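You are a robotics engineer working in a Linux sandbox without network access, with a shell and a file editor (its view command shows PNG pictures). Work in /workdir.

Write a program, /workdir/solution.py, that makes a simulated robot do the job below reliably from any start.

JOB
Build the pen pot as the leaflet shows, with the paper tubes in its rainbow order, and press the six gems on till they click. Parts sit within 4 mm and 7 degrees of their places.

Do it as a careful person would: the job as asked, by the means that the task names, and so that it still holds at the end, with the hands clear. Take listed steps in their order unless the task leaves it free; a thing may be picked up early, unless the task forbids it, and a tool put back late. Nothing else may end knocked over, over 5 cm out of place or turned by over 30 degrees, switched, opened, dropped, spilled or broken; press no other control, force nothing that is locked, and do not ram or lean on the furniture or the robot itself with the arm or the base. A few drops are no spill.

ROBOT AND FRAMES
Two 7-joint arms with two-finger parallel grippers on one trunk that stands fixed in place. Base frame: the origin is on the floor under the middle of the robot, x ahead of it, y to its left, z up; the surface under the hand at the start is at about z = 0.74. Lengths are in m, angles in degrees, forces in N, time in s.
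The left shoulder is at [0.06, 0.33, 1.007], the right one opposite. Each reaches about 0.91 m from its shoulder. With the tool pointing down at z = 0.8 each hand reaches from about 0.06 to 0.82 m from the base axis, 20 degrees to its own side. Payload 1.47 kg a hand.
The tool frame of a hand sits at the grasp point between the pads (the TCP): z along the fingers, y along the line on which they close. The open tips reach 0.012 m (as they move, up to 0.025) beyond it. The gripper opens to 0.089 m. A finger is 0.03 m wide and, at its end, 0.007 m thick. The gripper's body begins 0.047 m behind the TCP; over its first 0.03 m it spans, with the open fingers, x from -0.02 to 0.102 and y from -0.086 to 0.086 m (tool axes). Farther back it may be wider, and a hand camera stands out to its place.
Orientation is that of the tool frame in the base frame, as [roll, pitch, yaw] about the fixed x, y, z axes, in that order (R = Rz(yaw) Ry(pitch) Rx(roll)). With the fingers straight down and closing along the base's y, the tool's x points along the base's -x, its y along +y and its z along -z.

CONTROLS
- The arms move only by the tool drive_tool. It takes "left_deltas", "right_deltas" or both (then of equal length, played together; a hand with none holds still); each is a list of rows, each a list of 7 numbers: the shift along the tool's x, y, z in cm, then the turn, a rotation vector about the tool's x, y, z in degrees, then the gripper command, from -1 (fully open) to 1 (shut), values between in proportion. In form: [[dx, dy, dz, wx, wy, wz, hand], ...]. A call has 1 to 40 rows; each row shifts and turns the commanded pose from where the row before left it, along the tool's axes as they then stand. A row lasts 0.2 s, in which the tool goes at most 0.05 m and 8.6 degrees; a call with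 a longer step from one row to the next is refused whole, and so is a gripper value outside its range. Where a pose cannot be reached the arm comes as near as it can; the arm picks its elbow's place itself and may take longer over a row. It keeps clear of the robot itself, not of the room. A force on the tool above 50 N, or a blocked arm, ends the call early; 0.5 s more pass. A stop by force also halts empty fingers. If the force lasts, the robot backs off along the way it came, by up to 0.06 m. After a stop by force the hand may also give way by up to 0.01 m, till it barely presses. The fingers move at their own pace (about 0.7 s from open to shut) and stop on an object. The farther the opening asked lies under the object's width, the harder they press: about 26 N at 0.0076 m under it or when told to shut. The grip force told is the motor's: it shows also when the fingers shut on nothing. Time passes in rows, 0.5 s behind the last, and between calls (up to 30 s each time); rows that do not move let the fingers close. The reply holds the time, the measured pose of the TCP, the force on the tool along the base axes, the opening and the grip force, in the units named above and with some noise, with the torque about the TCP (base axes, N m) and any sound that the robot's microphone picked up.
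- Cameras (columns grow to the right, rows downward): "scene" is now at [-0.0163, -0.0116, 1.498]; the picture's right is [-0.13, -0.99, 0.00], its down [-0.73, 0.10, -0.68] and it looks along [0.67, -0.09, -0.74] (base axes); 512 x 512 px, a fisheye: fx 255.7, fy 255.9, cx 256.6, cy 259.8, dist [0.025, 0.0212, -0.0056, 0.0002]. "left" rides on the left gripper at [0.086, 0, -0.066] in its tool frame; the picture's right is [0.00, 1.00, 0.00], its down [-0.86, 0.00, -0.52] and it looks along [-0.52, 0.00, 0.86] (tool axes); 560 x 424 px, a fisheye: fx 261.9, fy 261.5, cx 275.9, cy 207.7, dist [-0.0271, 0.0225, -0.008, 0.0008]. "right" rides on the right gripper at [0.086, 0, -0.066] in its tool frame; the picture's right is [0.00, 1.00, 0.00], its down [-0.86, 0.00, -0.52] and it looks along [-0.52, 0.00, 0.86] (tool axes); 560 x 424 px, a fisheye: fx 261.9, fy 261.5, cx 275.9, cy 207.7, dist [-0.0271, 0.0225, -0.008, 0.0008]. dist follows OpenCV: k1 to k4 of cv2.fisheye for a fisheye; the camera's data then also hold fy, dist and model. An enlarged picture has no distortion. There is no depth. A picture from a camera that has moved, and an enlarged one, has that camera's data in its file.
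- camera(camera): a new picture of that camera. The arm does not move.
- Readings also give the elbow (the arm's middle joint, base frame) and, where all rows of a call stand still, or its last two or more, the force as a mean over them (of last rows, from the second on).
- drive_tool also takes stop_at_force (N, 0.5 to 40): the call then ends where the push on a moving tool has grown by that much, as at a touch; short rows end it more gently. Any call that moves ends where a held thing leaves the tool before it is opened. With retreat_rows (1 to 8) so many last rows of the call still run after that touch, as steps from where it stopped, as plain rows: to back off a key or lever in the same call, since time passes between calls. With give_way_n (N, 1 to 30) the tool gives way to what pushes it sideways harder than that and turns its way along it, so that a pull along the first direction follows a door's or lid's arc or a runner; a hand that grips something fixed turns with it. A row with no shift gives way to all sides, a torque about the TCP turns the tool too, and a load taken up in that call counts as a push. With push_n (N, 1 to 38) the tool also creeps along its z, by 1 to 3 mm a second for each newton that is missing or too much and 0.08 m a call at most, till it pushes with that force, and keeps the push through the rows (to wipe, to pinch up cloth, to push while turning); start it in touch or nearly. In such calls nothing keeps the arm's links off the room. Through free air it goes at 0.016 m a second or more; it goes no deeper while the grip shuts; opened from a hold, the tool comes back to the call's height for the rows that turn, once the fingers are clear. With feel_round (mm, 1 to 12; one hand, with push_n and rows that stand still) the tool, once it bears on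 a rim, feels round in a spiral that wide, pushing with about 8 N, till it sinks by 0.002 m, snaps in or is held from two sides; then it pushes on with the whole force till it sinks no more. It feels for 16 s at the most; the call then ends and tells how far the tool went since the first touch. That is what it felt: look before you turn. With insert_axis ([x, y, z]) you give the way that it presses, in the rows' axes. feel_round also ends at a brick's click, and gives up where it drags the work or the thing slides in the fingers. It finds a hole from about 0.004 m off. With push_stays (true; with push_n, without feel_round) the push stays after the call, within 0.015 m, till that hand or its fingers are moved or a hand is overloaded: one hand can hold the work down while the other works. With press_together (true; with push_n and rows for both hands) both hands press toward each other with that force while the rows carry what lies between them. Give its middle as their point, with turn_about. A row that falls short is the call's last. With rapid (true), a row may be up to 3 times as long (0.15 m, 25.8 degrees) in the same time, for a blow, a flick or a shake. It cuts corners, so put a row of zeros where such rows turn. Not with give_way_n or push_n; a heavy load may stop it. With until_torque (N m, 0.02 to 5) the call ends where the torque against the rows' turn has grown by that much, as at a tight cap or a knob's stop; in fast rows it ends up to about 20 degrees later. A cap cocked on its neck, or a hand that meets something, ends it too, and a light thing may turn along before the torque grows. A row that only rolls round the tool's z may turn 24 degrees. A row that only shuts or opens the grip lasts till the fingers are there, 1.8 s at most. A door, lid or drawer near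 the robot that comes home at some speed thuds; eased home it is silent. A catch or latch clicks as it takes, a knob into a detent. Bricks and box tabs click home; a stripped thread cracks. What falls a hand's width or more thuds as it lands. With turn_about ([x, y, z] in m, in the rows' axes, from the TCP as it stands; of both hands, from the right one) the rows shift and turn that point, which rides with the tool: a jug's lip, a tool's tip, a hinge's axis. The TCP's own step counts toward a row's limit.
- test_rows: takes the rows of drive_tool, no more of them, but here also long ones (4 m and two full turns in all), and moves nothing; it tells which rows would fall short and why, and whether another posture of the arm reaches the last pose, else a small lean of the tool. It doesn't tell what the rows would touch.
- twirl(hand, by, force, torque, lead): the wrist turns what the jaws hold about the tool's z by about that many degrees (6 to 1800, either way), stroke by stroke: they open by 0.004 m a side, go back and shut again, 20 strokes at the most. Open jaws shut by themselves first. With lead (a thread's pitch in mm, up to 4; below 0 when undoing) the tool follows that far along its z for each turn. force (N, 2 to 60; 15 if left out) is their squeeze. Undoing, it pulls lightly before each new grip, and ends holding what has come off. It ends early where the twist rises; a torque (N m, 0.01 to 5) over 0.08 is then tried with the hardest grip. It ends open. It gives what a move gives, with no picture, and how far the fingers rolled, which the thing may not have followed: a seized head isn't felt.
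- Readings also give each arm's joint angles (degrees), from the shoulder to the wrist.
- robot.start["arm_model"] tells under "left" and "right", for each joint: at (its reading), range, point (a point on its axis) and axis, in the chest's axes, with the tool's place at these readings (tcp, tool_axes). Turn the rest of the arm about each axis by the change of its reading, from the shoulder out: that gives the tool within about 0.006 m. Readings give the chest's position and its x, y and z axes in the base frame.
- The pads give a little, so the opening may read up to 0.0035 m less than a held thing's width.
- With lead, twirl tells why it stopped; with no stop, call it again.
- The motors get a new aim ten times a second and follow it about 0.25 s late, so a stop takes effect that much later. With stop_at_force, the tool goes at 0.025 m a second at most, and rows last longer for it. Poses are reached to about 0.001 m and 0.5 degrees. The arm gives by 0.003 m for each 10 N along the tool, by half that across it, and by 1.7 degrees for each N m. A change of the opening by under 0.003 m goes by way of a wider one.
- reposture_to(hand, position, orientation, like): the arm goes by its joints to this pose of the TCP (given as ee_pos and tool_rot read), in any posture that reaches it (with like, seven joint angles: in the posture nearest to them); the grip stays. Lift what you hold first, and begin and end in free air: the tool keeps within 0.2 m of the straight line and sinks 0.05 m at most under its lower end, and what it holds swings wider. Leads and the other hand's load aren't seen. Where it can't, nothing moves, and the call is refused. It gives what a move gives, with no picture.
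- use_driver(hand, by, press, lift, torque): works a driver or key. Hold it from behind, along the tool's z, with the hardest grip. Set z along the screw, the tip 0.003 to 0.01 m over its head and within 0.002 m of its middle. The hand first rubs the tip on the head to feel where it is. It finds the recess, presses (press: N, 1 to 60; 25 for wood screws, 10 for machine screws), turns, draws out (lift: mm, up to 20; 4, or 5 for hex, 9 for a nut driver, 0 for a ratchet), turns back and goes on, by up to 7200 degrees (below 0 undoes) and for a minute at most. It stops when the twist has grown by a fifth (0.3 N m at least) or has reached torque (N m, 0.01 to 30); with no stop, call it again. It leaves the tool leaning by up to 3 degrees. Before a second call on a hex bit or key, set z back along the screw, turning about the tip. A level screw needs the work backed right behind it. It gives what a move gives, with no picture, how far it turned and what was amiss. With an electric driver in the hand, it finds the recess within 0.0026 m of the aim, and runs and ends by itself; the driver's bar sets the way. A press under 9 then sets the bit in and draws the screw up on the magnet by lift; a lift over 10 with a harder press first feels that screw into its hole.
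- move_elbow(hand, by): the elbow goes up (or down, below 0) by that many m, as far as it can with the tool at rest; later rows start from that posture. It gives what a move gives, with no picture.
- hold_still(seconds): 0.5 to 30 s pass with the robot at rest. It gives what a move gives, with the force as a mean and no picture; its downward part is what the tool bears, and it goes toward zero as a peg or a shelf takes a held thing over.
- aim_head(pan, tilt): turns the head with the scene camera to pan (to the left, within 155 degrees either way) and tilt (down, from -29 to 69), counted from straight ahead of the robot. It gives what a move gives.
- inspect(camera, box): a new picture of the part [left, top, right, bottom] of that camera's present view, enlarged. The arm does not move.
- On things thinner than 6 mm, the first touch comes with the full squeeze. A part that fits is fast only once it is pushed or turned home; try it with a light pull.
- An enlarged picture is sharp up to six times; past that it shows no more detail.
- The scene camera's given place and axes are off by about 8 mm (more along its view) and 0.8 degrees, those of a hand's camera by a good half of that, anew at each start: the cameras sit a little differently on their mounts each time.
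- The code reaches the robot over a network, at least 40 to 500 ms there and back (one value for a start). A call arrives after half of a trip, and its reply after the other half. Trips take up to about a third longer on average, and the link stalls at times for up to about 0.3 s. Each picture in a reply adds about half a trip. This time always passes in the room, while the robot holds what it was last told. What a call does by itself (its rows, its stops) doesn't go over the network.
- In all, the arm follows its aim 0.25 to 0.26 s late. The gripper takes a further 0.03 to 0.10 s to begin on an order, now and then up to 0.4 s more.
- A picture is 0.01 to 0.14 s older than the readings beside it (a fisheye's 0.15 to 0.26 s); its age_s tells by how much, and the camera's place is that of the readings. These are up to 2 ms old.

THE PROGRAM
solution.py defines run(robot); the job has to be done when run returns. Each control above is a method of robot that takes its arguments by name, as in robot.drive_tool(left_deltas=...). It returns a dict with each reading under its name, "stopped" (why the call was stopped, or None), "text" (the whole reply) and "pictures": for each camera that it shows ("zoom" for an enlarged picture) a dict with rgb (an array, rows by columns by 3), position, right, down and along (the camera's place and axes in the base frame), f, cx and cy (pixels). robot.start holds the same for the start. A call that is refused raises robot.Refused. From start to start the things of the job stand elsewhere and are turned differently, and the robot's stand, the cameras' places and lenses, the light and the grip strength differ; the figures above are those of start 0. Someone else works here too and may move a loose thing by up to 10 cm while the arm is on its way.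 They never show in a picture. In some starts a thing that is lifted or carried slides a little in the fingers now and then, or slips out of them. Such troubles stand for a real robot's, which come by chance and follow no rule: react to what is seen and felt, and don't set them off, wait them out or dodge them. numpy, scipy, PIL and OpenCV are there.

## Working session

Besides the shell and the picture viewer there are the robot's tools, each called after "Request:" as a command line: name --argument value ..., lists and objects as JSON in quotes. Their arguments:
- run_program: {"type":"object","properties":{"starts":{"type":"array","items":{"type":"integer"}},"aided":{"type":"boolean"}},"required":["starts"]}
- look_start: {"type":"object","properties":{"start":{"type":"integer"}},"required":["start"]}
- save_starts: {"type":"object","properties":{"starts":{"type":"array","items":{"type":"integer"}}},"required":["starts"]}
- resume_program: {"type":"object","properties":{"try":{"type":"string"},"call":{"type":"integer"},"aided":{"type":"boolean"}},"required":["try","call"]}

Start 0 reads:
clock: 0.0
left_ee_pos: [0.427, 0.178, 1.0357]
left_tool_rot: [180.0, 0.0, -180.0]
left_wrist_force: [0.1, 0.2, -0.7]
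left_wrist_torque: [0.01, 0.03, 0.0]
left_opening: 0.0887
left_finger_force: 0.0
left_joint angles: [39.2, -16.4, -14.7, 121.9, -4.3, 74.0, -153.7]
left_elbow: [0.0406, 0.3637, 1.3011]
right_ee_pos: [0.4547, -0.2209, 0.9982]
right_tool_rot: [180.0, 0.0, 180.0]
right_wrist_force: [0.0, -1.3, -1.0]
right_wrist_torque: [-0.02, -0.04, 0.01]
right_opening: 0.0886
right_finger_force: 0.0
right_joint angles: [90.3, -32.8, -62.2, 123.5, -29.7, 75.3, -139.4]
right_elbow: [0.1044, -0.4704, 1.2683]
chest position: [-0.0, 0.0, 1.0069]
chest axes: [[1.0, 0.0004, 0.0], [-0.0004, 1.0, 0.0], [0.0, 0.0, 1.0]]
head pan, tilt: [-7.7, 47.3]
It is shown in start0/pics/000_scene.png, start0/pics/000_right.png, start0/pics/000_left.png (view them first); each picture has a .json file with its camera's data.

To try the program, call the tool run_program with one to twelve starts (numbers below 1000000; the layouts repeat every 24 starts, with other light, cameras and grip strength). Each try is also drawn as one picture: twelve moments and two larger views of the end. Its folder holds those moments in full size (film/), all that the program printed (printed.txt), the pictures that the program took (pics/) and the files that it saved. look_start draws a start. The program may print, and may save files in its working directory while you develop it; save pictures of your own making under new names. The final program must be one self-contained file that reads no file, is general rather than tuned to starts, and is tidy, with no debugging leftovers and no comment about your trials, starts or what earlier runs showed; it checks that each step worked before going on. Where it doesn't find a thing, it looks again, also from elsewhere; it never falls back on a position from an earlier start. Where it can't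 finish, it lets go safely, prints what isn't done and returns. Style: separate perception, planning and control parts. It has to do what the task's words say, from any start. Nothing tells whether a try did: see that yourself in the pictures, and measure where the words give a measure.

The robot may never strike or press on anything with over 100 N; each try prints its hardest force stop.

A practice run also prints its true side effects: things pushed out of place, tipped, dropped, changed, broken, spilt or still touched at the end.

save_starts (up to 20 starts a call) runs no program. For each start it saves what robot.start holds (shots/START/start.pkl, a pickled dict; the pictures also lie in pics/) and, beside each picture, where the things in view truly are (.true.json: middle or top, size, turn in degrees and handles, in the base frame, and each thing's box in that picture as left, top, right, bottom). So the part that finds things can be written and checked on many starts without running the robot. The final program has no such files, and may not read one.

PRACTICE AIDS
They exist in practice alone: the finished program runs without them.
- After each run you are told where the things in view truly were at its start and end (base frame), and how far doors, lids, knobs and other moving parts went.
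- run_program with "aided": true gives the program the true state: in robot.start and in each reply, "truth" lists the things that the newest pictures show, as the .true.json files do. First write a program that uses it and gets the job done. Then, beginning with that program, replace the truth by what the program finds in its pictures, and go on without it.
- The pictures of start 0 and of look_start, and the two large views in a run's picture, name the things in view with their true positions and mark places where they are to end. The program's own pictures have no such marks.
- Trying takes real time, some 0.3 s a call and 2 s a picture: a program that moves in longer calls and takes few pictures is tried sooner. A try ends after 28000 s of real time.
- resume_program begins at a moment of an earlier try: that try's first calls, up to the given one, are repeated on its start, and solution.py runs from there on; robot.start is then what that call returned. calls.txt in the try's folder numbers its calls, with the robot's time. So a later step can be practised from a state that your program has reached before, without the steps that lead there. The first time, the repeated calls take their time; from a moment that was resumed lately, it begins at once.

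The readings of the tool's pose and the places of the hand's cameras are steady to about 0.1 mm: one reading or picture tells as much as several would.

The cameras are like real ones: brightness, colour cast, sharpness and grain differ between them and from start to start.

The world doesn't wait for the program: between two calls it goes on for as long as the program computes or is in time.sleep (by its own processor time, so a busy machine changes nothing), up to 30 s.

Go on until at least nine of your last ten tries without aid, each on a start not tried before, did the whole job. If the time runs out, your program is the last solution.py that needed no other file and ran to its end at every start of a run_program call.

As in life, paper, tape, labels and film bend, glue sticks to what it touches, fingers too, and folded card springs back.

```bash
cd /workdir; ls -laR . | head -50; cat start0/pics/*.json; nproc; free -g; python3 -c "import cv2, scipy, numpy, sys; print(cv2.__version__, scipy.__version__, numpy.__version__, sys.version)"
```

```text
.:
total 16
drwxr-xr-x  4 agent agent 4096 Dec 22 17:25 .
drwxr-xr-x 22 root  root  4096 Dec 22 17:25 ..
drwxr-xr-x  2 agent agent 4096 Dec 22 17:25 pics
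drwxr-xr-x  3 agent agent 4096 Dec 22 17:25 start0

./pics:
total 8
drwxr-xr-x 2 agent agent 4096 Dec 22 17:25 .
drwxr-xr-x 4 agent agent 4096 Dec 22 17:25 ..

./start0:
total 12
drwxr-xr-x 3 agent agent 4096 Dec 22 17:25 .
drwxr-xr-x 4 agent agent 4096 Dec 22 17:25 ..
drwxr-xr-x 2 agent agent 4096 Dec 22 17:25 pics

./start0/pics:
total 952
drwxr-xr-x 2 agent agent   4096 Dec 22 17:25 .
drwxr-xr-x 3 agent agent   4096 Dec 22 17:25 ..
-rw-r--r-- 1 agent agent    273 Jan  1  1970 000_left.json
-rw-r--r-- 1 agent agent 321003 Jan  1  1970 000_left.png
-rw-r--r-- 1 agent agent    273 Jan  1  1970 000_right.json
-rw-r--r-- 1 agent agent 313325 Jan  1  1970 000_right.png
-rw-r--r-- 1 agent agent    274 Jan  1  1970 000_scene.json
-rw-r--r-- 1 agent agent 315038 Jan  1  1970 000_scene.png
{"position": [0.3409, 0.1787, 1.1017], "right": [-0.0008, 1.0, -0.0008], "down": [0.8562, 0.0011, 0.5166], "along": [0.5166, -0.0004, -0.8562], "f": 261.9, "cx": 275.9, "cy": 207.7, "fy": 261.5, "dist": [-0.0271, 0.0225, -0.008, 0.0008], "model": "fisheye", "age_s": 0.182}{"position": [0.3681, -0.2208, 1.0648], "right": [-0.0007, 1.0, -0.0008], "down": [0.8563, 0.001, 0.5165], "along": [0.5165, -0.0004, -0.8563], "f": 261.9, "cx": 275.9, "cy": 207.7, "fy": 261.5, "dist": [-0.0271, 0.0225, -0.008, 0.0008], "model": "fisheye", "age_s": 0.245}{"position": [-0.0163, -0.0116, 1.498], "right": [-0.1338, -0.991, 0.0], "down": [-0.7288, 0.0984, -0.6776], "along": [0.6715, -0.0906, -0.7354], "f": 255.7, "cx": 256.6, "cy": 259.8, "fy": 255.9, "dist": [0.025, 0.0212, -0.0056, 0.0002], "model": "fisheye", "age_s": 0.208}2
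               total        used        free      shared  buff/cache   available
Mem:               3           0           3           0           0           3
Swap:              0           0           0
4.12.0 1.16.1 2.3.5 3.13.15 (main, Aug  5 2026, 12:25:43) [GCC 15.3.0]
```

View /workdir/start0/pics/000_scene.png

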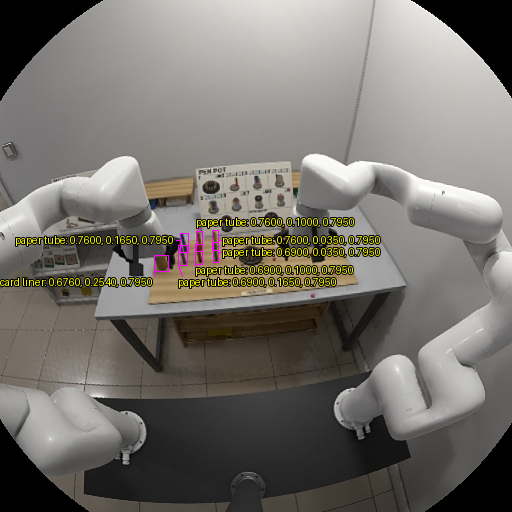

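View /workdir/start0/pics/000_right.png

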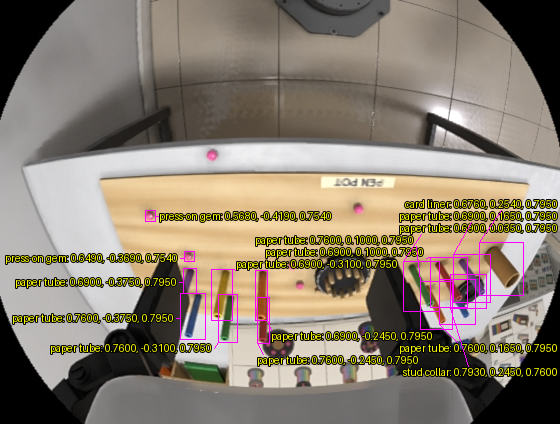

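View /workdir/start0/pics/000_left.png

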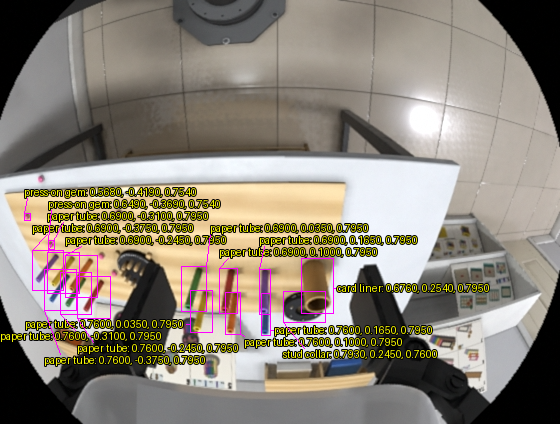

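Request:
save_starts --starts '[0,1,2,3,4,5,6,7,8,9,10,11]'

```text
shots/0: start.pkl, pics/000_scene.true.json, pics/000_right.true.json, pics/000_left.true.json
shots/1: start.pkl, pics/000_scene.true.json, pics/000_right.true.json, pics/000_left.true.json
shots/2: start.pkl, pics/000_scene.true.json, pics/000_right.true.json, pics/000_left.true.json
shots/3: start.pkl, pics/000_scene.true.json, pics/000_right.true.json, pics/000_left.true.json
shots/4: start.pkl, pics/000_scene.true.json, pics/000_right.true.json, pics/000_left.true.json
shots/5: start.pkl, pics/000_scene.true.json, pics/000_right.true.json, pics/000_left.true.json
shots/6: start.pkl, pics/000_scene.true.json, pics/000_right.true.json, pics/000_left.true.json
shots/7: start.pkl, pics/000_scene.true.json, pics/000_right.true.json, pics/000_left.true.json
shots/8: start.pkl, pics/000_scene.true.json, pics/000_right.true.json, pics/000_left.true.json
shots/9: start.pkl, pics/000_scene.true.json, pics/000_right.true.json, pics/000_left.true.json
shots/10: start.pkl, pics/000_scene.true.json, pics/000_right.true.json, pics/000_left.true.json
shots/11: start.pkl, pics/000_scene.true.json, pics/000_right.true.json, pics/000_left.true.json
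```

```bash
cd /workdir; ls -R shots/0; for f in shots/0/pics/*.true.json; do echo $f; cat $f; echo; done; python3 -c "
import pickle
d=pickle.load(open('shots/0/start.pkl','rb'))
for k,v in d.items():
    if k=='pictures':
        for c,p in v.items(): print(c,{a:(b.shape if a=='rgb' else b) for a,b in p.items()})
    else: print(k,':',v)
"
```

```text
shots/0:
pics
start.pkl

shots/0/pics:
000_left.json
000_left.png
000_left.true.json
000_right.json
000_right.png
000_right.true.json
000_scene.json
000_scene.png
000_scene.true.json
shots/0/pics/000_left.true.json
{"time_s": 0.0, "things": [{"name": "paper tube", "centre": [0.69, 0.1, 0.795], "size": [0.014, 0.014, 0.095], "yaw": -90.0, "tilt": 0, "foot_top_z": [0.748, 0.843], "box": [219, 268, 237, 313]}, {"name": "paper tube", "centre": [0.69, -0.245, 0.795], "size": [0.014, 0.014, 0.095], "yaw": -90.0, "tilt": 0, "foot_top_z": [0.748, 0.843], "box": [65, 255, 97, 297]}, {"name": "paper tube", "centre": [0.76, 0.035, 0.795], "size": [0.014, 0.014, 0.095], "yaw": -90.0, "tilt": 0, "foot_top_z": [0.748, 0.843], "box": [190, 290, 212, 332]}, {"name": "paper tube", "centre": [0.76, -0.31, 0.795], "size": [0.014, 0.014, 0.095], "yaw": -90.0, "tilt": 0, "foot_top_z": [0.748, 0.843], "box": [60, 272, 91, 314]}, {"name": "paper tube", "centre": [0.76, 0.165, 0.795], "size": [0.014, 0.014, 0.095], "yaw": -90.0, "tilt": 0, "foot_top_z": [0.748, 0.843], "box": [261, 293, 270, 335]}, {"name": "paper tube", "centre": [0.69, -0.375, 0.795], "size": [0.014, 0.014, 0.095], "yaw": -90.0, "tilt": 0, "foot_top_z": [0.748, 0.843], "box": [32, 250, 63, 290]}, {"name": "paper tube", "centre": [0.76, -0.245, 0.795], "size": [0.014, 0.014, 0.095], "yaw": -90.0, "tilt": 0, "foot_top_z": [0.748, 0.843], "box": [77, 276, 110, 318]}, {"name": "paper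 tube", "centre": [0.76, 0.1, 0.795], "size": [0.014, 0.014, 0.095], "yaw": -90.0, "tilt": 0, "foot_top_z": [0.748, 0.843], "box": [225, 292, 240, 334]}, {"name": "paper tube", "centre": [0.69, -0.31, 0.795], "size": [0.014, 0.014, 0.095], "yaw": -90.0, "tilt": 0, "foot_top_z": [0.748, 0.843], "box": [47, 252, 79, 293]}, {"name": "paper tube", "centre": [0.69, 0.035, 0.795], "size": [0.014, 0.014, 0.095], "yaw": -90.0, "tilt": 0, "foot_top_z": [0.748, 0.843], "box": [181, 266, 206, 311]}, {"name": "paper tube", "centre": [0.76, -0.375, 0.795], "size": [0.014, 0.014, 0.095], "yaw": -90.0, "tilt": 0, "foot_top_z": [0.748, 0.843], "box": [44, 269, 76, 310]}, {"name": "paper tube", "centre": [0.69, 0.165, 0.795], "size": [0.014, 0.014, 0.095], "yaw": -90.0, "tilt": 0, "foot_top_z": [0.748, 0.843], "box": [259, 269, 270, 314]}, {"name": "card liner", "centre": [0.676, 0.254, 0.795], "size": [0.043, 0.043, 0.094], "yaw": -178.0, "tilt": 0, "foot_top_z": [0.748, 0.842], "box": [301, 258, 333, 313]}, {"name": "stud collar", "centre": [0.793, 0.245, 0.76], "size": [0.088, 0.088, 0.024], "yaw": -180.0, "tilt": 0, "foot_top_z": [0.748, 0.771], "box": [283, 291, 325, 322]}, {"name": "press-on gem", "centre": [0.649, -0.369, 0.754], "size": [0.014, 0.014, 0.012], "yaw": -109.0, "tilt": 0, "foot_top_z": [0.748, 0.76], "box": [48, 240, 54, 249]}, {"name": "press-on gem", "centre": [0.568, -0.419, 0.754], "size": [0.014, 0.014, 0.012], "yaw": -146.0, "tilt": 0, "foot_top_z": [0.748, 0.76], "box": [24, 213, 30, 220]}]}
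shots/0/pics/000_right.true.json
{"time_s": 0.0, "things": [{"name": "paper tube", "centre": [0.69, 0.1, 0.795], "size": [0.014, 0.014, 0.095], "yaw": -90.0, "tilt": 0, "foot_top_z": [0.748, 0.843], "box": [430, 257, 467, 307]}, {"name": "paper tube", "centre": [0.69, -0.245, 0.795], "size": [0.014, 0.014, 0.095], "yaw": -90.0, "tilt": 0, "foot_top_z": [0.748, 0.843], "box": [255, 270, 267, 320]}, {"name": "paper tube", "centre": [0.76, 0.035, 0.795], "size": [0.014, 0.014, 0.095], "yaw": -90.0, "tilt": 0, "foot_top_z": [0.748, 0.843]}, {"name": "paper tube", "centre": [0.76, -0.31, 0.795], "size": [0.014, 0.014, 0.095], "yaw": -90.0, "tilt": 0, "foot_top_z": [0.748, 0.843], "box": [218, 294, 237, 342]}, {"name": "paper tube", "centre": [0.76, 0.165, 0.795], "size": [0.014, 0.014, 0.095], "yaw": -90.0, "tilt": 0, "foot_top_z": [0.748, 0.843], "box": [439, 279, 475, 324]}, {"name": "paper tube", "centre": [0.69, -0.375, 0.795], "size": [0.014, 0.014, 0.095], "yaw": -90.0, "tilt": 0, "foot_top_z": [0.748, 0.843], "box": [183, 268, 196, 293]}, {"name": "paper tube", "centre": [0.76, -0.245, 0.795], "size": [0.014, 0.014, 0.095], "yaw": -90.0, "tilt": 0, "foot_top_z": [0.748, 0.843], "box": [257, 297, 269, 343]}, {"name": "paper tube", "centre": [0.76, 0.1, 0.795], "size": [0.014, 0.014, 0.095], "yaw": -90.0, "tilt": 0, "foot_top_z": [0.748, 0.843], "box": [420, 281, 452, 329]}, {"name": "paper tube", "centre": [0.69, -0.31, 0.795], "size": [0.014, 0.014, 0.095], "yaw": -90.0, "tilt": 0, "foot_top_z": [0.748, 0.843], "box": [211, 269, 232, 320]}, {"name": "paper tube", "centre": [0.69, 0.035, 0.795], "size": [0.014, 0.014, 0.095], "yaw": -90.0, "tilt": 0, "foot_top_z": [0.748, 0.843], "box": [403, 261, 439, 311]}, {"name": "paper tube", "centre": [0.76, -0.375, 0.795], "size":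 [0.014, 0.014, 0.095], "yaw": -90.0, "tilt": 0, "foot_top_z": [0.748, 0.843], "box": [180, 293, 205, 339]}, {"name": "paper tube", "centre": [0.69, 0.165, 0.795], "size": [0.014, 0.014, 0.095], "yaw": -90.0, "tilt": 0, "foot_top_z": [0.748, 0.843], "box": [453, 254, 490, 302]}, {"name": "card liner", "centre": [0.676, 0.254, 0.795], "size": [0.043, 0.043, 0.094], "yaw": -178.0, "tilt": 0, "foot_top_z": [0.748, 0.842], "box": [479, 242, 523, 295]}, {"name": "stud collar", "centre": [0.793, 0.245, 0.76], "size": [0.088, 0.088, 0.024], "yaw": -180.0, "tilt": 0, "foot_top_z": [0.748, 0.771], "box": [450, 274, 486, 308]}, {"name": "press-on gem", "centre": [0.649, -0.369, 0.754], "size": [0.014, 0.014, 0.012], "yaw": -109.0, "tilt": 0, "foot_top_z": [0.748, 0.76], "box": [184, 251, 194, 261]}, {"name": "press-on gem", "centre": [0.568, -0.419, 0.754], "size": [0.014, 0.014, 0.012], "yaw": -146.0, "tilt": 0, "foot_top_z": [0.748, 0.76], "box": [145, 210, 155, 221]}]}
shots/0/pics/000_scene.true.json
{"time_s": 0.0, "things": [{"name": "paper tube", "centre": [0.69, 0.1, 0.795], "size": [0.014, 0.014, 0.095], "yaw": -90.0, "tilt": 0, "foot_top_z": [0.748, 0.843], "box": [195, 244, 202, 264]}, {"name": "paper tube", "centre": [0.69, -0.245, 0.795], "size": [0.014, 0.014, 0.095], "yaw": -90.0, "tilt": 0, "foot_top_z": [0.748, 0.843]}, {"name": "paper tube", "centre": [0.76, 0.035, 0.795], "size": [0.014, 0.014, 0.095], "yaw": -90.0, "tilt": 0, "foot_top_z": [0.748, 0.843], "box": [212, 230, 218, 250]}, {"name": "paper tube", "centre": [0.76, -0.31, 0.795], "size": [0.014, 0.014, 0.095], "yaw": -90.0, "tilt": 0, "foot_top_z": [0.748, 0.843]}, {"name": "paper tube", "centre": [0.76, 0.165, 0.795], "size": [0.014, 0.014, 0.095], "yaw": -90.0, "tilt": 0, "foot_top_z": [0.748, 0.843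], "box": [180, 233, 188, 252]}, {"name": "paper tube", "centre": [0.69, -0.375, 0.795], "size": [0.014, 0.014, 0.095], "yaw": -90.0, "tilt": 0, "foot_top_z": [0.748, 0.843]}, {"name": "paper tube", "centre": [0.76, -0.245, 0.795], "size": [0.014, 0.014, 0.095], "yaw": -90.0, "tilt": 0, "foot_top_z": [0.748, 0.843]}, {"name": "paper tube", "centre": [0.76, 0.1, 0.795], "size": [0.014, 0.014, 0.095], "yaw": -90.0, "tilt": 0, "foot_top_z": [0.748, 0.843], "box": [196, 231, 202, 251]}, {"name": "paper tube", "centre": [0.69, -0.31, 0.795], "size": [0.014, 0.014, 0.095], "yaw": -90.0, "tilt": 0, "foot_top_z": [0.748, 0.843]}, {"name": "paper tube", "centre": [0.69, 0.035, 0.795], "size": [0.014, 0.014, 0.095], "yaw": -90.0, "tilt": 0, "foot_top_z": [0.748, 0.843], "box": [213, 242, 218, 262]}, {"name": "paper tube", "centre": [0.76, -0.375, 0.795], "size": [0.014, 0.014, 0.095], "yaw": -90.0, "tilt": 0, "foot_top_z": [0.748, 0.843]}, {"name": "paper tube", "centre": [0.69, 0.165, 0.795], "size": [0.014, 0.014, 0.095], "yaw": -90.0, "tilt": 0, "foot_top_z": [0.748, 0.843], "box": [178, 245, 187, 265]}, {"name": "card liner", "centre": [0.676, 0.254, 0.795], "size": [0.043, 0.043, 0.094], "yaw": -178.0, "tilt": 0, "foot_top_z": [0.748, 0.842], "box": [154, 255, 168, 271]}, {"name": "stud collar", "centre": [0.793, 0.245, 0.76], "size": [0.088, 0.088, 0.024], "yaw": -180.0, "tilt": 0, "foot_top_z": [0.748, 0.771]}, {"name": "press-on gem", "centre": [0.649, -0.369, 0.754], "size": [0.014, 0.014, 0.012], "yaw": -109.0, "tilt": 0, "foot_top_z": [0.748, 0.76]}, {"name": "press-on gem", "centre": [0.568, -0.419, 0.754], "size": [0.014, 0.014, 0.012], "yaw": -146.0, "tilt": 0, "foot_top_z": [0.748, 0.76]}]}
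stopped : None
text : clock: 0.0
left_ee_pos: [0.427, 0.178, 1.0357]
left_tool_rot: [180.0, 0.0, -180.0]
left_wrist_force: [0.1, 0.2, -0.7]
left_wrist_torque: [0.01, 0.03, 0.0]
left_opening: 0.0887
left_finger_force: 0.0
left_joint angles: [39.2, -16.4, -14.7, 121.9, -4.3, 74.0, -153.7]
left_elbow: [0.0406, 0.3637, 1.3011]
right_ee_pos: [0.4547, -0.2209, 0.9982]
right_tool_rot: [180.0, 0.0, 180.0]
right_wrist_force: [0.0, -1.3, -1.0]
right_wrist_torque: [-0.02, -0.04, 0.01]
right_opening: 0.0886
right_finger_force: 0.0
right_joint angles: [90.3, -32.8, -62.2, 123.5, -29.7, 75.3, -139.4]
right_elbow: [0.1044, -0.4704, 1.2683]
chest position: [-0.0, 0.0, 1.0069]
chest axes: [[1.0, 0.0004, 0.0], [-0.0004, 1.0, 0.0], [0.0, 0.0, 1.0]]
head pan, tilt: [-7.7, 47.3]
clock : 0.0
left_ee_pos : [0.427, 0.178, 1.0357]
left_tool_rot : [180.0, 0.0, -180.0]
left_wrist_force : [0.1, 0.2, -0.7]
left_wrist_torque : [0.01, 0.03, 0.0]
left_opening : 0.0887
left_finger_force : 0.0
left_joint angles : [39.2, -16.4, -14.7, 121.9, -4.3, 74.0, -153.7]
left_elbow : [0.0406, 0.3637, 1.3011]
right_ee_pos : [0.4547, -0.2209, 0.9982]
right_tool_rot : [180.0, 0.0, 180.0]
right_wrist_force : [0.0, -1.3, -1.0]
right_wrist_torque : [-0.02, -0.04, 0.01]
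right_opening : 0.0886
right_finger_force : 0.0
right_joint angles : [90.3, -32.8, -62.2, 123.5, -29.7, 75.3, -139.4]
right_elbow : [0.1044, -0.4704, 1.2683]
chest position : [-0.0, 0.0, 1.0069]
chest axes : [[1.0, 0.0004, 0.0], [-0.0004, 1.0, 0.0], [0.0, 0.0, 1.0]]
head pan, tilt : [-7.7, 47.3]
scene {'position': array([-0.0163, -0.0116,  1.498 ]), 'right': array([-0.1338, -0.991 ,  0.    ]), 'down': array([-0.7288,  0.0984, -0.6776]), 'along': array([ 0.6715, -0.0906, -0.7354]), 'f': 255.7, 'cx': 256.6, 'cy': 259.8, 'fy': 255.9, 'dist': array([ 0.025 ,  0.0212, -0.0056,  0.0002]), 'model': 'fisheye', 'age_s': 0.208, 'rgb': (512, 512, 3)}
right {'position': array([ 0.3681, -0.2208,  1.0648]), 'right': array([-7.e-04,  1.e+00, -8.e-04]), 'down': array([0.8563, 0.001 , 0.5165]), 'along': array([ 5.165e-01, -4.000e-04, -8.563e-01]), 'f': 261.9, 'cx': 275.9, 'cy': 207.7, 'fy': 261.5, 'dist': array([-0.0271,  0.0225, -0.008 ,  0.0008]), 'model': 'fisheye', 'age_s': 0.245, 'rgb': (424, 560, 3)}
left {'position': array([0.3409, 0.1787, 1.1017]), 'right': array([-8.e-04,  1.e+00, -8.e-04]), 'down': array([0.8562, 0.0011, 0.5166]), 'along': array([ 5.166e-01, -4.000e-04, -8.562e-01]), 'f': 261.9, 'cx': 275.9, 'cy': 207.7, 'fy': 261.5, 'dist': array([-0.0271,  0.0225, -0.008 ,  0.0008]), 'model': 'fisheye', 'age_s': 0.182, 'rgb': (424, 560, 3)}
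arm_model : {'left': {'at': [39.24, -16.36, -14.7, 121.9, -4.26, 74.0, -153.69], 'range': [[-175.0, 175.0], [-116.0, 118.0], [-175.0, 175.0], [-3.0, 181.0], [-175.0, 175.0], [-95.0, 178.0], [-175.0, 175.0]], 'point': [[0.06, 0.33, 0.0], [0.06, 0.33, 0.0], [-0.0039, 0.3822, 0.2811], [0.0422, 0.3617, 0.2954], [0.3591, 0.2116, 0.2753], [0.3591, 0.2116, 0.2753], [0.4272, 0.178, 0.1783]], 'axis': [[0.0, 0.0, -1.0], [0.6325, 0.7745, 0.0], [0.2182, -0.1782, -0.9595], [0.4233, 0.9032, -0.0715], [-0.8618, 0.4257, 0.2757], [0.4429, 0.8966, 0.0], [0.0, 0.0, 1.0]], 'slides': [False, False, False, False, False, False, False], 'tcp': [0.4272, 0.178, 0.0285], 'tool_axes': [[-1.0, -0.0004, 0.0], [-0.0004, 1.0, 0.0], [0.0, 0.0, -1.0]]}, 'right': {'at': [90.32, -32.83, -62.24, 123.49, -29.72, 75.34, -139.4], 'range': [[-175.0, 175.0], [-116.0, 118.0], [-175.0, 175.0], [-3.0, 181.0], [-175.0, 175.0], [-95.0, 178.0], [-175.0, 175.0]], 'point': [[0.06, -0.33, 0.0], [0.06, -0.33, 0.0], [0.0609, -0.4888, 0.2462], [0.1072, -0.468, 0.2595], [0.3967, -0.2704, 0.2379], [0.3967, -0.2704, 0.2379], [0.4544, -0.221, 0.1409]], 'axis': [[0.0, 0.0, 1.0], [-1.0, -0.0057, 0.0], [0.0031, -0.5421, 0.8403], [-0.4699, 0.741, 0.4797], [0.7345, 0.6297, -0.2531], [-0.6509, 0.7592, 0.0001], [-0.0001, 0.0001, -1.0]], 'slides': [False, False, False, False, False, False, False], 'tcp': [0.4544, -0.221, -0.0089], 'tool_axes': [[-1.0, -0.0002, 0.0001], [-0.0002, 1.0, 0.0001], [-0.0001, 0.0001, -1.0]]}}
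```

```bash
cd /workdir; mkdir -p v; python3 -c "
import cv2, numpy as np
ims=[cv2.imread(f'shots/{i}/pics/000_scene.png')[130:330,110:410] for i in range(12)]
ims=[cv2.resize(i,None,fx=2,fy=2,interpolation=cv2.INTER_CUBIC) for i in ims]
cv2.imwrite('v/a.png',np.vstack([np.hstack(ims[i*3:i*3+3]) for i in range(4)]))
"
python3 - <<'E'
import json,glob,pickle
for s in range(12):
    seen={}
    for f in glob.glob(f'/workdir/shots/{s}/pics/*.true.json'):
        for t in json.load(open(f))['things']:
            seen[(t['name'],tuple(t['centre']))]=t
    d=pickle.load(open(f'/workdir/shots/{s}/start.pkl','rb'))
    print('start',s,d['left_ee_pos'],d['right_ee_pos'],d['chest position'],d['head pan, tilt'])
    for k,t in sorted(seen.items()):
        if t['name']!='paper tube': print('  ',t['name'],t['centre'],t['size'],t['yaw'],t['tilt'],t['foot_top_z'],{a:b for a,b in t.items() if a not in('name','centre','size','yaw','tilt','foot_top_z','box')})
    print('   tubes',[k[1][:2] for k in sorted(seen) if k[0]=='paper tube'])
E
```

```text
start 0 [0.427, 0.178, 1.0357] [0.4547, -0.2209, 0.9982] [-0.0, 0.0, 1.0069] [-7.7, 47.3]
   card liner [0.676, 0.254, 0.795] [0.043, 0.043, 0.094] -178.0 0 [0.748, 0.842] {}
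   press-on gem [0.568, -0.419, 0.754] [0.014, 0.014, 0.012] -146.0 0 [0.748, 0.76] {}
   press-on gem [0.649, -0.369, 0.754] [0.014, 0.014, 0.012] -109.0 0 [0.748, 0.76] {}
   stud collar [0.793, 0.245, 0.76] [0.088, 0.088, 0.024] -180.0 0 [0.748, 0.771] {}
   tubes [(0.69, -0.375), (0.69, -0.31), (0.69, -0.245), (0.69, 0.035), (0.69, 0.1), (0.69, 0.165), (0.76, -0.375), (0.76, -0.31), (0.76, -0.245), (0.76, 0.035), (0.76, 0.1), (0.76, 0.165)]
start 1 [0.57, 0.2367, 0.9944] [0.3581, -0.5975, 1.0831] [0.0, -0.0001, 1.0069] [11.4, 43.5]
   card liner [0.658, 0.299, 0.795] [0.043, 0.043, 0.094] 9.0 0 [0.748, 0.842] {}
   press-on gem [0.538, -0.027, 0.754] [0.014, 0.014, 0.012] -94.0 0 [0.748, 0.76] {}
   press-on gem [0.547, 0.005, 0.754] [0.014, 0.014, 0.012] -35.0 0 [0.748, 0.76] {}
   stud collar [0.51, 0.224, 0.76] [0.088, 0.088, 0.024] -80.0 0 [0.748, 0.771] {}
   tubes [(0.64, -0.325), (0.64, -0.26), (0.64, -0.195), (0.64, 0.085), (0.64, 0.15), (0.64, 0.215), (0.71, -0.325), (0.71, -0.26), (0.71, -0.195), (0.71, 0.085), (0.71, 0.15), (0.71, 0.215)]
start 2 [0.4234, 0.187, 1.03] [0.4252, -0.1829, 1.0104] [0.0001, -0.0, 1.007] [-13.1, 44.9]
   card liner [0.469, -0.036, 0.795] [0.043, 0.043, 0.094] -66.0 0 [0.748, 0.842] {}
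   press-on gem [0.533, 0.009, 0.754] [0.014, 0.014, 0.012] 80.0 0 [0.748, 0.76] {}
   press-on gem [0.661, -0.377, 0.754] [0.014, 0.014, 0.012] -53.0 0 [0.748, 0.76] {}
   stud collar [0.47, 0.124, 0.76] [0.088, 0.088, 0.024] 5.0 0 [0.748, 0.771] {}
   tubes [(0.64, -0.325), (0.64, -0.26), (0.64, -0.195), (0.64, 0.085), (0.64, 0.15), (0.64, 0.215), (0.71, -0.325), (0.71, -0.26), (0.71, -0.195), (0.71, 0.085), (0.71, 0.15), (0.71, 0.215)]
start 3 [0.3842, 0.2579, 1.074] [0.3829, -0.0814, 1.0938] [0.0, 0.0, 1.0069] [17.7, 33.0]
   card liner [0.57, 0.264, 0.795] [0.043, 0.043, 0.094] -126.0 0 [0.748, 0.842] {}
   press-on gem [0.491, -0.277, 0.746] [0.014, 0.014, 0.012] 162.0 0 [0.74, 0.752] {}
   press-on gem [0.713, -0.307, 0.754] [0.014, 0.014, 0.012] 41.0 0 [0.748, 0.76] {}
   stud collar [0.531, 0.058, 0.76] [0.088, 0.088, 0.024] 126.0 0 [0.748, 0.771] {}
   tubes [(0.69, -0.225), (0.69, -0.16), (0.69, -0.095), (0.69, 0.185), (0.69, 0.25), (0.69, 0.315), (0.76, -0.225), (0.76, -0.16), (0.76, -0.095), (0.76, 0.185), (0.76, 0.25), (0.76, 0.315)]
start 4 [0.3673, 0.1354, 1.0747] [0.4185, -0.1977, 1.0346] [0.0001, -0.0, 1.0068] [4.0, 48.2]
   card liner [0.513, -0.094, 0.795] [0.043, 0.043, 0.094] 124.0 0 [0.748, 0.842] {}
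   press-on gem [0.678, -0.176, 0.754] [0.014, 0.014, 0.012] -19.0 0 [0.748, 0.76] {}
   press-on gem [0.712, -0.248, 0.754] [0.014, 0.014, 0.012] 2.0 0 [0.748, 0.76] {}
   stud collar [0.536, 0.309, 0.76] [0.088, 0.088, 0.024] 121.0 0 [0.748, 0.771] {}
   tubes [(0.69, -0.275), (0.69, -0.21), (0.69, -0.145), (0.69, 0.135), (0.69, 0.2), (0.69, 0.265), (0.76, -0.275), (0.76, -0.21), (0.76, -0.145), (0.76, 0.135), (0.76, 0.2), (0.76, 0.265)]
start 5 [0.3987, 0.2351, 1.067] [0.4476, -0.117, 1.0589] [0.0002, -0.0001, 1.007] [9.7, 51.1]
   card liner [0.635, 0.193, 0.795] [0.043, 0.043, 0.094] 99.0 0 [0.748, 0.842] {}
   press-on gem [0.512, -0.171, 0.754] [0.014, 0.014, 0.012] 154.0 0 [0.748, 0.76] {}
   press-on gem [0.69, -0.029, 0.754] [0.014, 0.014, 0.012] 125.0 0 [0.748, 0.76] {}
   stud collar [0.551, 0.107, 0.76] [0.088, 0.088, 0.024] 5.0 0 [0.748, 0.771] {}
   tubes [(0.69, -0.225), (0.69, -0.16), (0.69, -0.095), (0.69, 0.185), (0.69, 0.25), (0.69, 0.315), (0.76, -0.225), (0.76, -0.16), (0.76, -0.095), (0.76, 0.185), (0.76, 0.25), (0.76, 0.315)]
start 6 [0.3969, 0.238, 1.0653] [0.389, -0.0466, 1.0628] [0.0, -0.0, 1.007] [-0.3, 50.2]
   card liner [0.539, 0.409, 0.795] [0.043, 0.043, 0.094] 161.0 0 [0.748, 0.842] {}
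   press-on gem [0.529, 0.154, 0.754] [0.014, 0.014, 0.012] 92.0 0 [0.748, 0.76] {}
   press-on gem [0.672, 0.042, 0.754] [0.014, 0.014, 0.012] 64.0 0 [0.748, 0.76] {}
   stud collar [0.751, 0.33, 0.757] [0.088, 0.088, 0.024] -91.0 7 [0.74, 0.774] {}
   tubes [(0.59, -0.225), (0.59, -0.16), (0.59, -0.095), (0.59, 0.185), (0.59, 0.25), (0.59, 0.315), (0.66, -0.225), (0.66, -0.16), (0.66, -0.095), (0.66, 0.185), (0.66, 0.25), (0.66, 0.315)]
start 7 [0.3998, 0.2328, 1.0624] [0.424, -0.1858, 1.0576] [0.0001, -0.0, 1.0068] [15.6, 64.0]
   card liner [0.444, 0.142, 0.795] [0.043, 0.043, 0.094] 66.0 0 [0.748, 0.842] {}
   press-on gem [0.328, -0.124, 0.746] [0.014, 0.014, 0.012] 115.0 0 [0.74, 0.752] {}
   press-on gem [0.527, -0.144, 0.754] [0.014, 0.014, 0.012] -84.0 0 [0.748, 0.76] {}
   stud collar [0.456, 0.271, 0.76] [0.088, 0.088, 0.024] -18.0 0 [0.748, 0.771] {}
   tubes [(0.54, -0.325), (0.54, -0.26), (0.54, -0.195), (0.54, 0.085), (0.54, 0.15), (0.54, 0.215), (0.61, -0.325), (0.61, -0.26), (0.61, -0.195), (0.61, 0.085), (0.61, 0.15), (0.61, 0.215)]
start 8 [0.3721, 0.2755, 1.0971] [0.4351, -0.1568, 1.0215] [0.0001, 0.0001, 1.0069] [-21.1, 42.1]
   card liner [0.439, 0.292, 0.795] [0.043, 0.043, 0.094] 124.0 0 [0.748, 0.842] {}
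   press-on gem [0.579, -0.177, 0.754] [0.014, 0.014, 0.012] -140.0 0 [0.748, 0.76] {}
   press-on gem [0.644, -0.026, 0.754] [0.014, 0.014, 0.012] 20.0 0 [0.748, 0.76] {}
   stud collar [0.395, -0.011, 0.76] [0.088, 0.088, 0.024] 38.0 0 [0.748, 0.771] {}
   tubes [(0.54, -0.225), (0.54, -0.16), (0.54, -0.095), (0.54, 0.185), (0.54, 0.25), (0.54, 0.315), (0.61, -0.225), (0.61, -0.16), (0.61, -0.095), (0.61, 0.185), (0.61, 0.25), (0.61, 0.315)]
start 9 [0.5739, 0.2634, 1.0] [0.4276, -0.1772, 1.0017] [0.0, -0.0001, 1.0069] [-19.7, 55.5]
   card liner [0.542, 0.171, 0.795] [0.043, 0.043, 0.094] -99.0 0 [0.748, 0.842] {}
   press-on gem [0.548, -0.029, 0.754] [0.014, 0.014, 0.012] 103.0 0 [0.748, 0.76] {}
   press-on gem [0.602, -0.206, 0.754] [0.014, 0.014, 0.012] -158.0 0 [0.748, 0.76] {}
   stud collar [0.713, 0.4, 0.76] [0.088, 0.088, 0.024] 89.0 0 [0.748, 0.771] {}
   tubes [(0.69, -0.225), (0.69, -0.16), (0.69, -0.095), (0.69, 0.185), (0.69, 0.25), (0.69, 0.315), (0.76, -0.225), (0.76, -0.16), (0.76, -0.095), (0.76, 0.185), (0.76, 0.25), (0.76, 0.315)]
start 10 [0.3851, 0.071, 1.0906] [0.4541, -0.3479, 1.0429] [-0.0001, -0.0001, 1.007] [2.6, 59.9]
   card liner [0.42, -0.025, 0.795] [0.043, 0.043, 0.094] -40.0 0 [0.748, 0.842] {}
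   press-on gem [0.437, -0.278, 0.754] [0.014, 0.014, 0.012] 71.0 0 [0.748, 0.76] {}
   press-on gem [0.702, -0.395, 0.746] [0.014, 0.014, 0.012] -86.0 0 [0.74, 0.752] {}
   stud collar [0.474, 0.103, 0.76] [0.088, 0.088, 0.024] -94.0 0 [0.748, 0.771] {}
   tubes [(0.54, -0.375), (0.54, -0.31), (0.54, -0.245), (0.54, 0.035), (0.54, 0.1), (0.54, 0.165), (0.61, -0.375), (0.61, -0.31), (0.61, -0.245), (0.61, 0.035), (0.61, 0.1), (0.61, 0.165)]
start 11 [0.4652, 0.2055, 1.0527] [0.434, -0.1611, 1.0622] [0.0, 0.0, 1.007] [3.8, 57.1]
   card liner [0.692, -0.04, 0.795] [0.043, 0.043, 0.094] -175.0 0 [0.748, 0.842] {}
   press-on gem [0.616, -0.078, 0.754] [0.014, 0.014, 0.012] -179.0 0 [0.748, 0.76] {}
   press-on gem [0.692, 0.08, 0.754] [0.014, 0.014, 0.012] -144.0 0 [0.748, 0.76] {}
   stud collar [0.439, 0.127, 0.76] [0.088, 0.088, 0.024] 174.0 0 [0.748, 0.771] {}
   tubes [(0.59, -0.275), (0.59, -0.21), (0.59, -0.145), (0.59, 0.135), (0.59, 0.2), (0.59, 0.265), (0.66, -0.275), (0.66, -0.21), (0.66, -0.145), (0.66, 0.135), (0.66, 0.2), (0.66, 0.265)]
```

View /workdir/v/a.png

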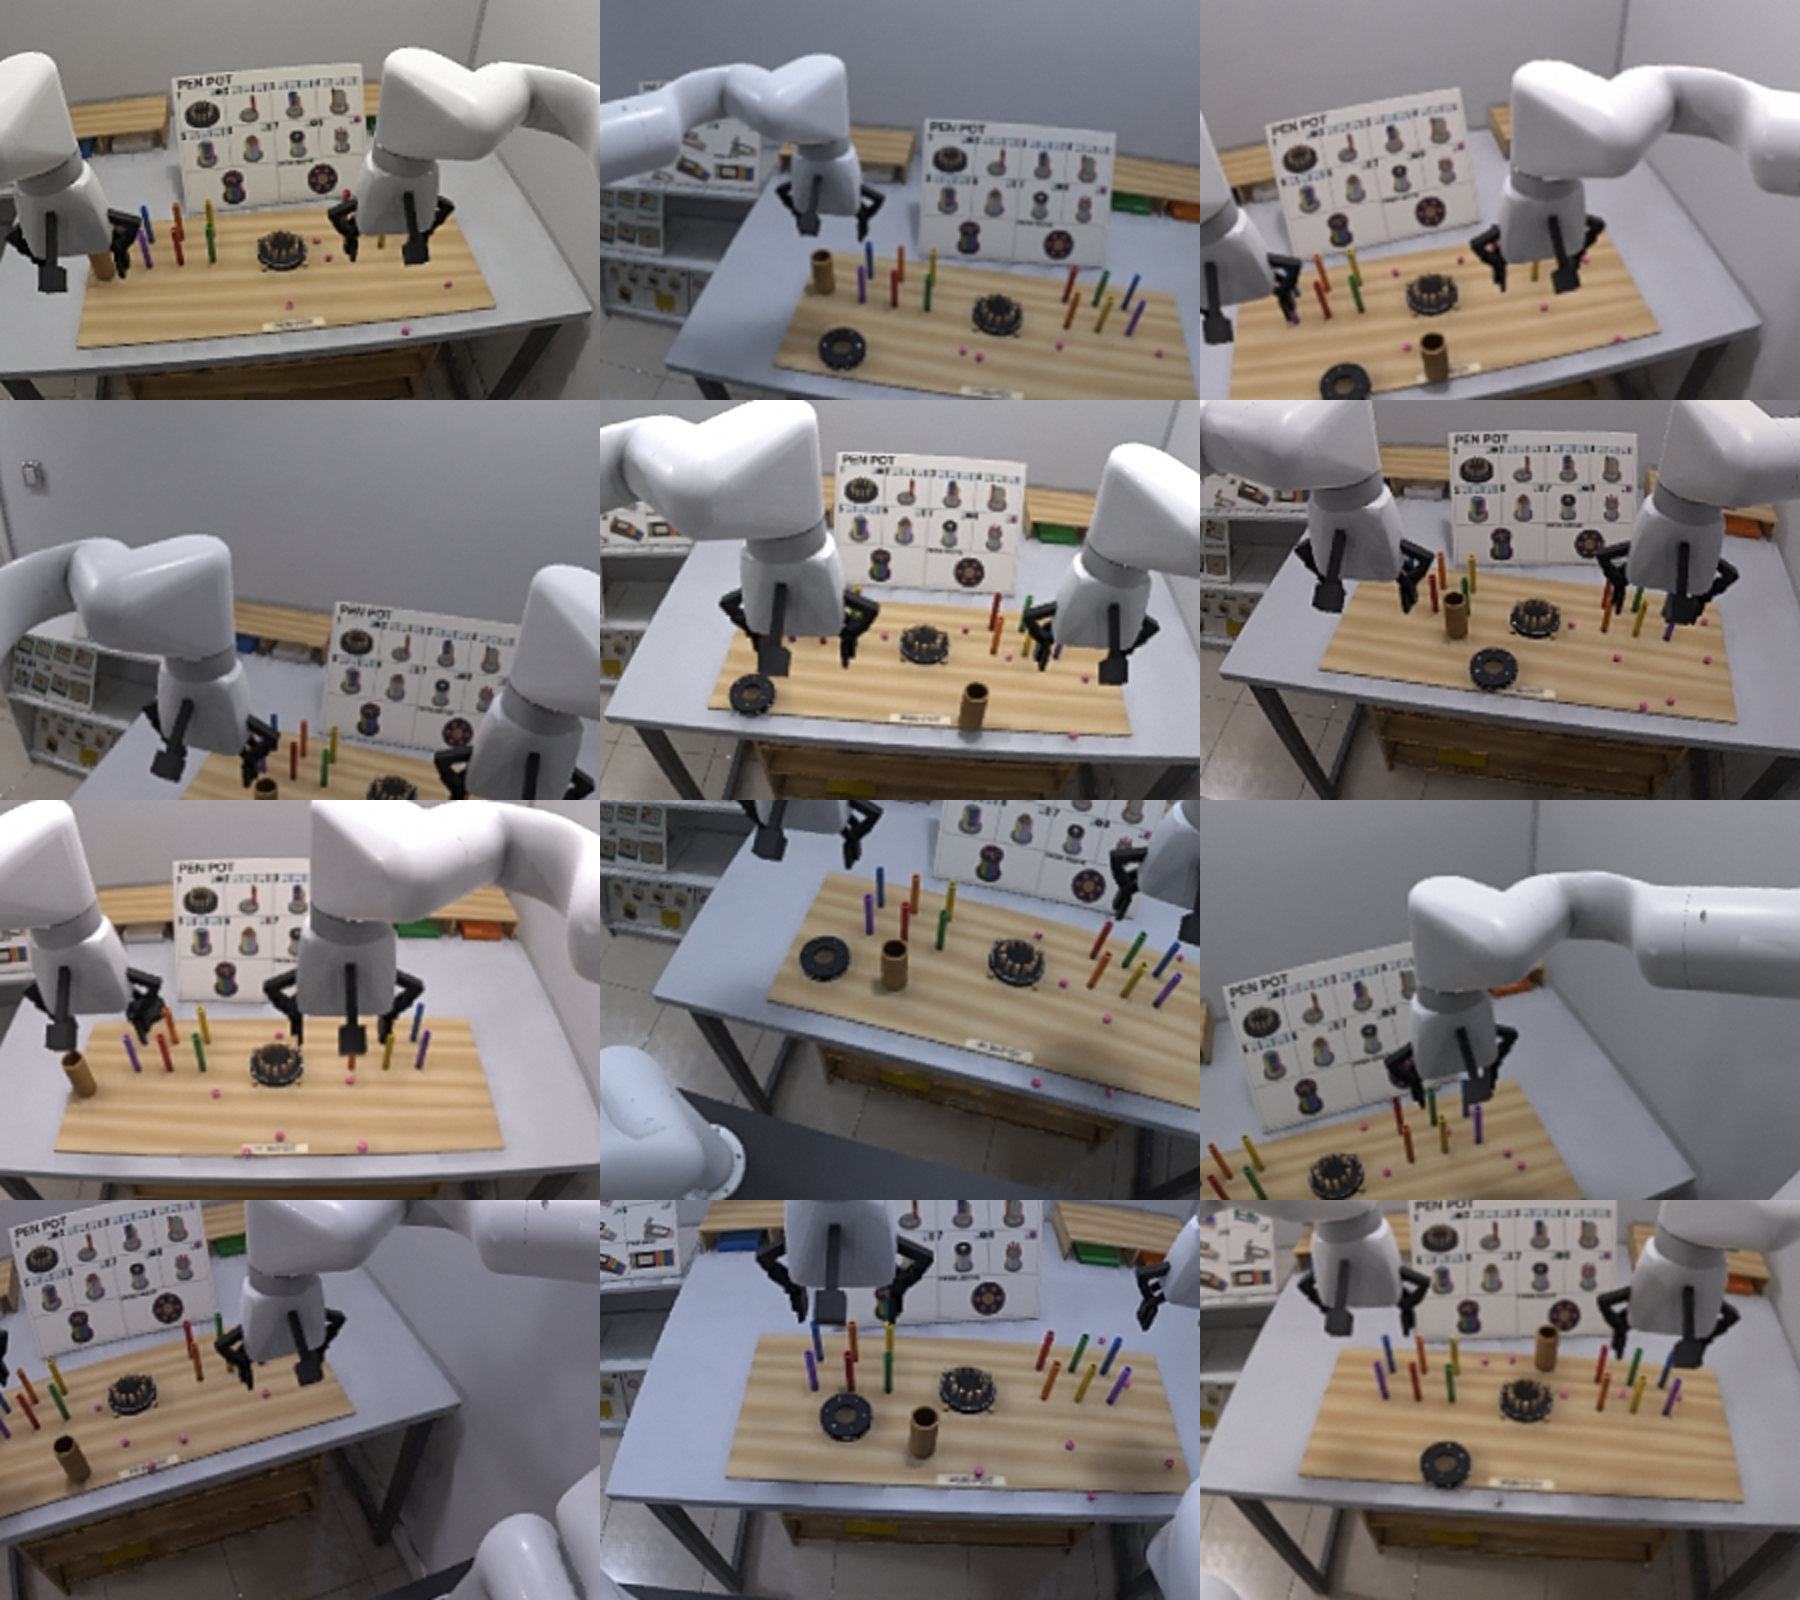

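```bash
cd /workdir; cat > solution.py <<'E'
import numpy as np, cv2, pickle
def run(robot):
    s=robot.start
    r=robot.aim_head(pan=-5,tilt=35)
    r=robot.camera(camera='scene')
    print(r['text'])
    def z(cam,box):
        r=robot.inspect(camera=cam,box=box)
        p=r['pictures']['zoom']
        print(box,{a:(b.shape if a=='rgb' else b) for a,b in p.items()})
    z('scene',[180,190,340,350])
    z('scene',[220,200,305,285])
    print(s.get('truth'))
E
```

```text
(no output)
```

Request:
run_program --starts '[1]' --aided true

```text
start 1: the program ran to its end; ended at 2 s after 4 calls; force stops 0; side effects: none; picture: runs/002_start1/film.png
truly, at the start (base frame, m): paper tube middle [0.64, 0.15, 0.795], turned -90.0 degrees; paper tube middle [0.64, -0.195, 0.795], turned -90.0 degrees; paper tube middle [0.71, 0.085, 0.795], turned -90.0 degrees; paper tube middle [0.71, -0.26, 0.795], turned -90.0 degrees; paper tube middle [0.71, 0.215, 0.795], turned -90.0 degrees; paper tube middle [0.64, -0.325, 0.795], turned -90.0 degrees; paper tube middle [0.71, -0.195, 0.795], turned -90.0 degrees; paper tube middle [0.71, 0.15, 0.795], turned -90.0 degrees; paper tube middle [0.64, -0.26, 0.795], turned -90.0 degrees; paper tube middle [0.64, 0.085, 0.795], turned -90.0 degrees; paper tube middle [0.71, -0.325, 0.795], turned -90.0 degrees; paper tube middle [0.64, 0.215, 0.795], turned -90.0 degrees; card liner middle [0.658, 0.299, 0.795], turned 9.0 degrees; stud collar middle [0.51, 0.224, 0.76], turned -80.0 degrees; press-on gem middle [0.547, 0.005, 0.754], turned -35.0 degrees; press-on gem middle [0.538, -0.027, 0.754], turned -94.0 degrees
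truly, at the end (base frame, m): paper tube middle [0.64, 0.15, 0.795], turned -90.0 degrees; paper tube middle [0.64, -0.195, 0.795], turned -90.0 degrees; paper tube middle [0.71, 0.085, 0.795], turned -90.0 degrees; paper tube middle [0.71, -0.26, 0.795], turned -90.0 degrees; paper tube middle [0.71, 0.215, 0.795], turned -90.0 degrees; paper tube middle [0.64, -0.325, 0.795], turned -90.0 degrees; paper tube middle [0.71, -0.195, 0.795], turned -90.0 degrees; paper tube middle [0.71, 0.15, 0.795], turned -90.0 degrees; paper tube middle [0.64, -0.26, 0.795], turned -90.0 degrees; paper tube middle [0.64, 0.085, 0.795], turned -90.0 degrees; paper tube middle [0.71, -0.325, 0.795], turned -90.0 degrees; paper tube middle [0.64, 0.215, 0.795], turned -90.0 degrees; card liner middle [0.658, 0.299, 0.795], turned 9.0 degrees; stud collar middle [0.51, 0.224, 0.76], turned -80.0 degrees; press-on gem middle [0.547, 0.005, 0.754], turned -35.0 degrees; press-on gem middle [0.538, -0.027, 0.754], turned -94.0 degrees
1.5179]), 'right': array([-0.0883, -0.9961,  0.    ]), 'down': array([-0.5708,  0.0506, -0.8196]), 'along': array([ 0.8164, -0.0724, -0.573 ]), 'f': 1499.9, 'cx': 219.6, 'cy': 361.3, 'age_s': 0.228, 'rgb': (512, 512, 3)}
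[{'name': 'paper tube', 'centre': [0.64, 0.15, 0.795], 'size': [0.014, 0.014, 0.095], 'yaw': -90.0, 'tilt': 0, 'foot_top_z': [0.748, 0.843]}, {'name': 'paper tube', 'centre': [0.64, -0.195, 0.795], 'size': [0.014, 0.014, 0.095], 'yaw': -90.0, 'tilt': 0, 'foot_top_z': [0.748, 0.843]}, {'name': 'paper tube', 'centre': [0.71, 0.085, 0.795], 'size': [0.014, 0.014, 0.095], 'yaw': -90.0, 'tilt': 0, 'foot_top_z': [0.748, 0.843]}, {'name': 'paper tube', 'centre': [0.71, -0.26, 0.795], 'size': [0.014, 0.014, 0.095], 'yaw': -90.0, 'tilt': 0, 'foot_top_z': [0.748, 0.843]}, {'name': 'paper tube', 'centre': [0.71, 0.215, 0.795], 'size': [0.014, 0.014, 0.095], 'yaw': -90.0, 'tilt': 0, 'foot_top_z': [0.748, 0.843]}, {'name': 'paper tube', 'centre': [0.64, -0.325, 0.795], 'size': [0.014, 0.014, 0.095], 'yaw': -90.0, 'tilt': 0, 'foot_top_z': [0.748, 0.843]}, {'name': 'paper tube', 'centre': [0.71, -0.195, 0.795], 'size': [0.014, 0.014, 0.095], 'yaw': -90.0, 'tilt': 0, 'foot_top_z': [0.748, 0.843]}, {'name': 'paper tube', 'centre': [0.71, 0.15, 0.795], 'size': [0.014, 0.014, 0.095], 'yaw': -90.0, 'tilt': 0, 'foot_top_z': [0.748, 0.843]}, {'name': 'paper tube', 'centre': [0.64, -0.26, 0.795], 'size': [0.014, 0.014, 0.095], 'yaw': -90.0, 'tilt': 0, 'foot_top_z': [0.748, 0.843]}, {'name': 'paper tube', 'centre': [0.64, 0.085, 0.795], 'size': [0.014, 0.014, 0.095], 'yaw': -90.0, 'tilt': 0, 'foot_top_z': [0.748, 0.843]}, {'name': 'paper tube', 'centre': [0.71, -0.325, 0.795], 'size': [0.014, 0.014, 0.095], 'yaw': -90.0, 'tilt': 0, 'foot_top_z': [0.748, 0.843]}, {'name': 'paper tube', 'centre': [0.64, 0.215, 0.795], 'size': [0.014, 0.014, 0.095], 'yaw': -90.0, 'tilt': 0, 'foot_top_z': [0.748, 0.843]}, {'name': 'card liner', 'centre': [0.658, 0.299, 0.795], 'size': [0.043, 0.043, 0.094], 'yaw':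 9.0, 'tilt': 0, 'foot_top_z': [0.748, 0.842]}, {'name': 'stud collar', 'centre': [0.51, 0.224, 0.76], 'size': [0.088, 0.088, 0.024], 'yaw': -80.0, 'tilt': 0, 'foot_top_z': [0.748, 0.771]}, {'name': 'press-on gem', 'centre': [0.547, 0.005, 0.754], 'size': [0.014, 0.014, 0.012], 'yaw': -35.0, 'tilt': 0, 'foot_top_z': [0.748, 0.76]}, {'name': 'press-on gem', 'centre': [0.538, -0.027, 0.754], 'size': [0.014, 0.014, 0.012], 'yaw': -94.0, 'tilt': 0, 'foot_top_z': [0.748, 0.76]}]
```

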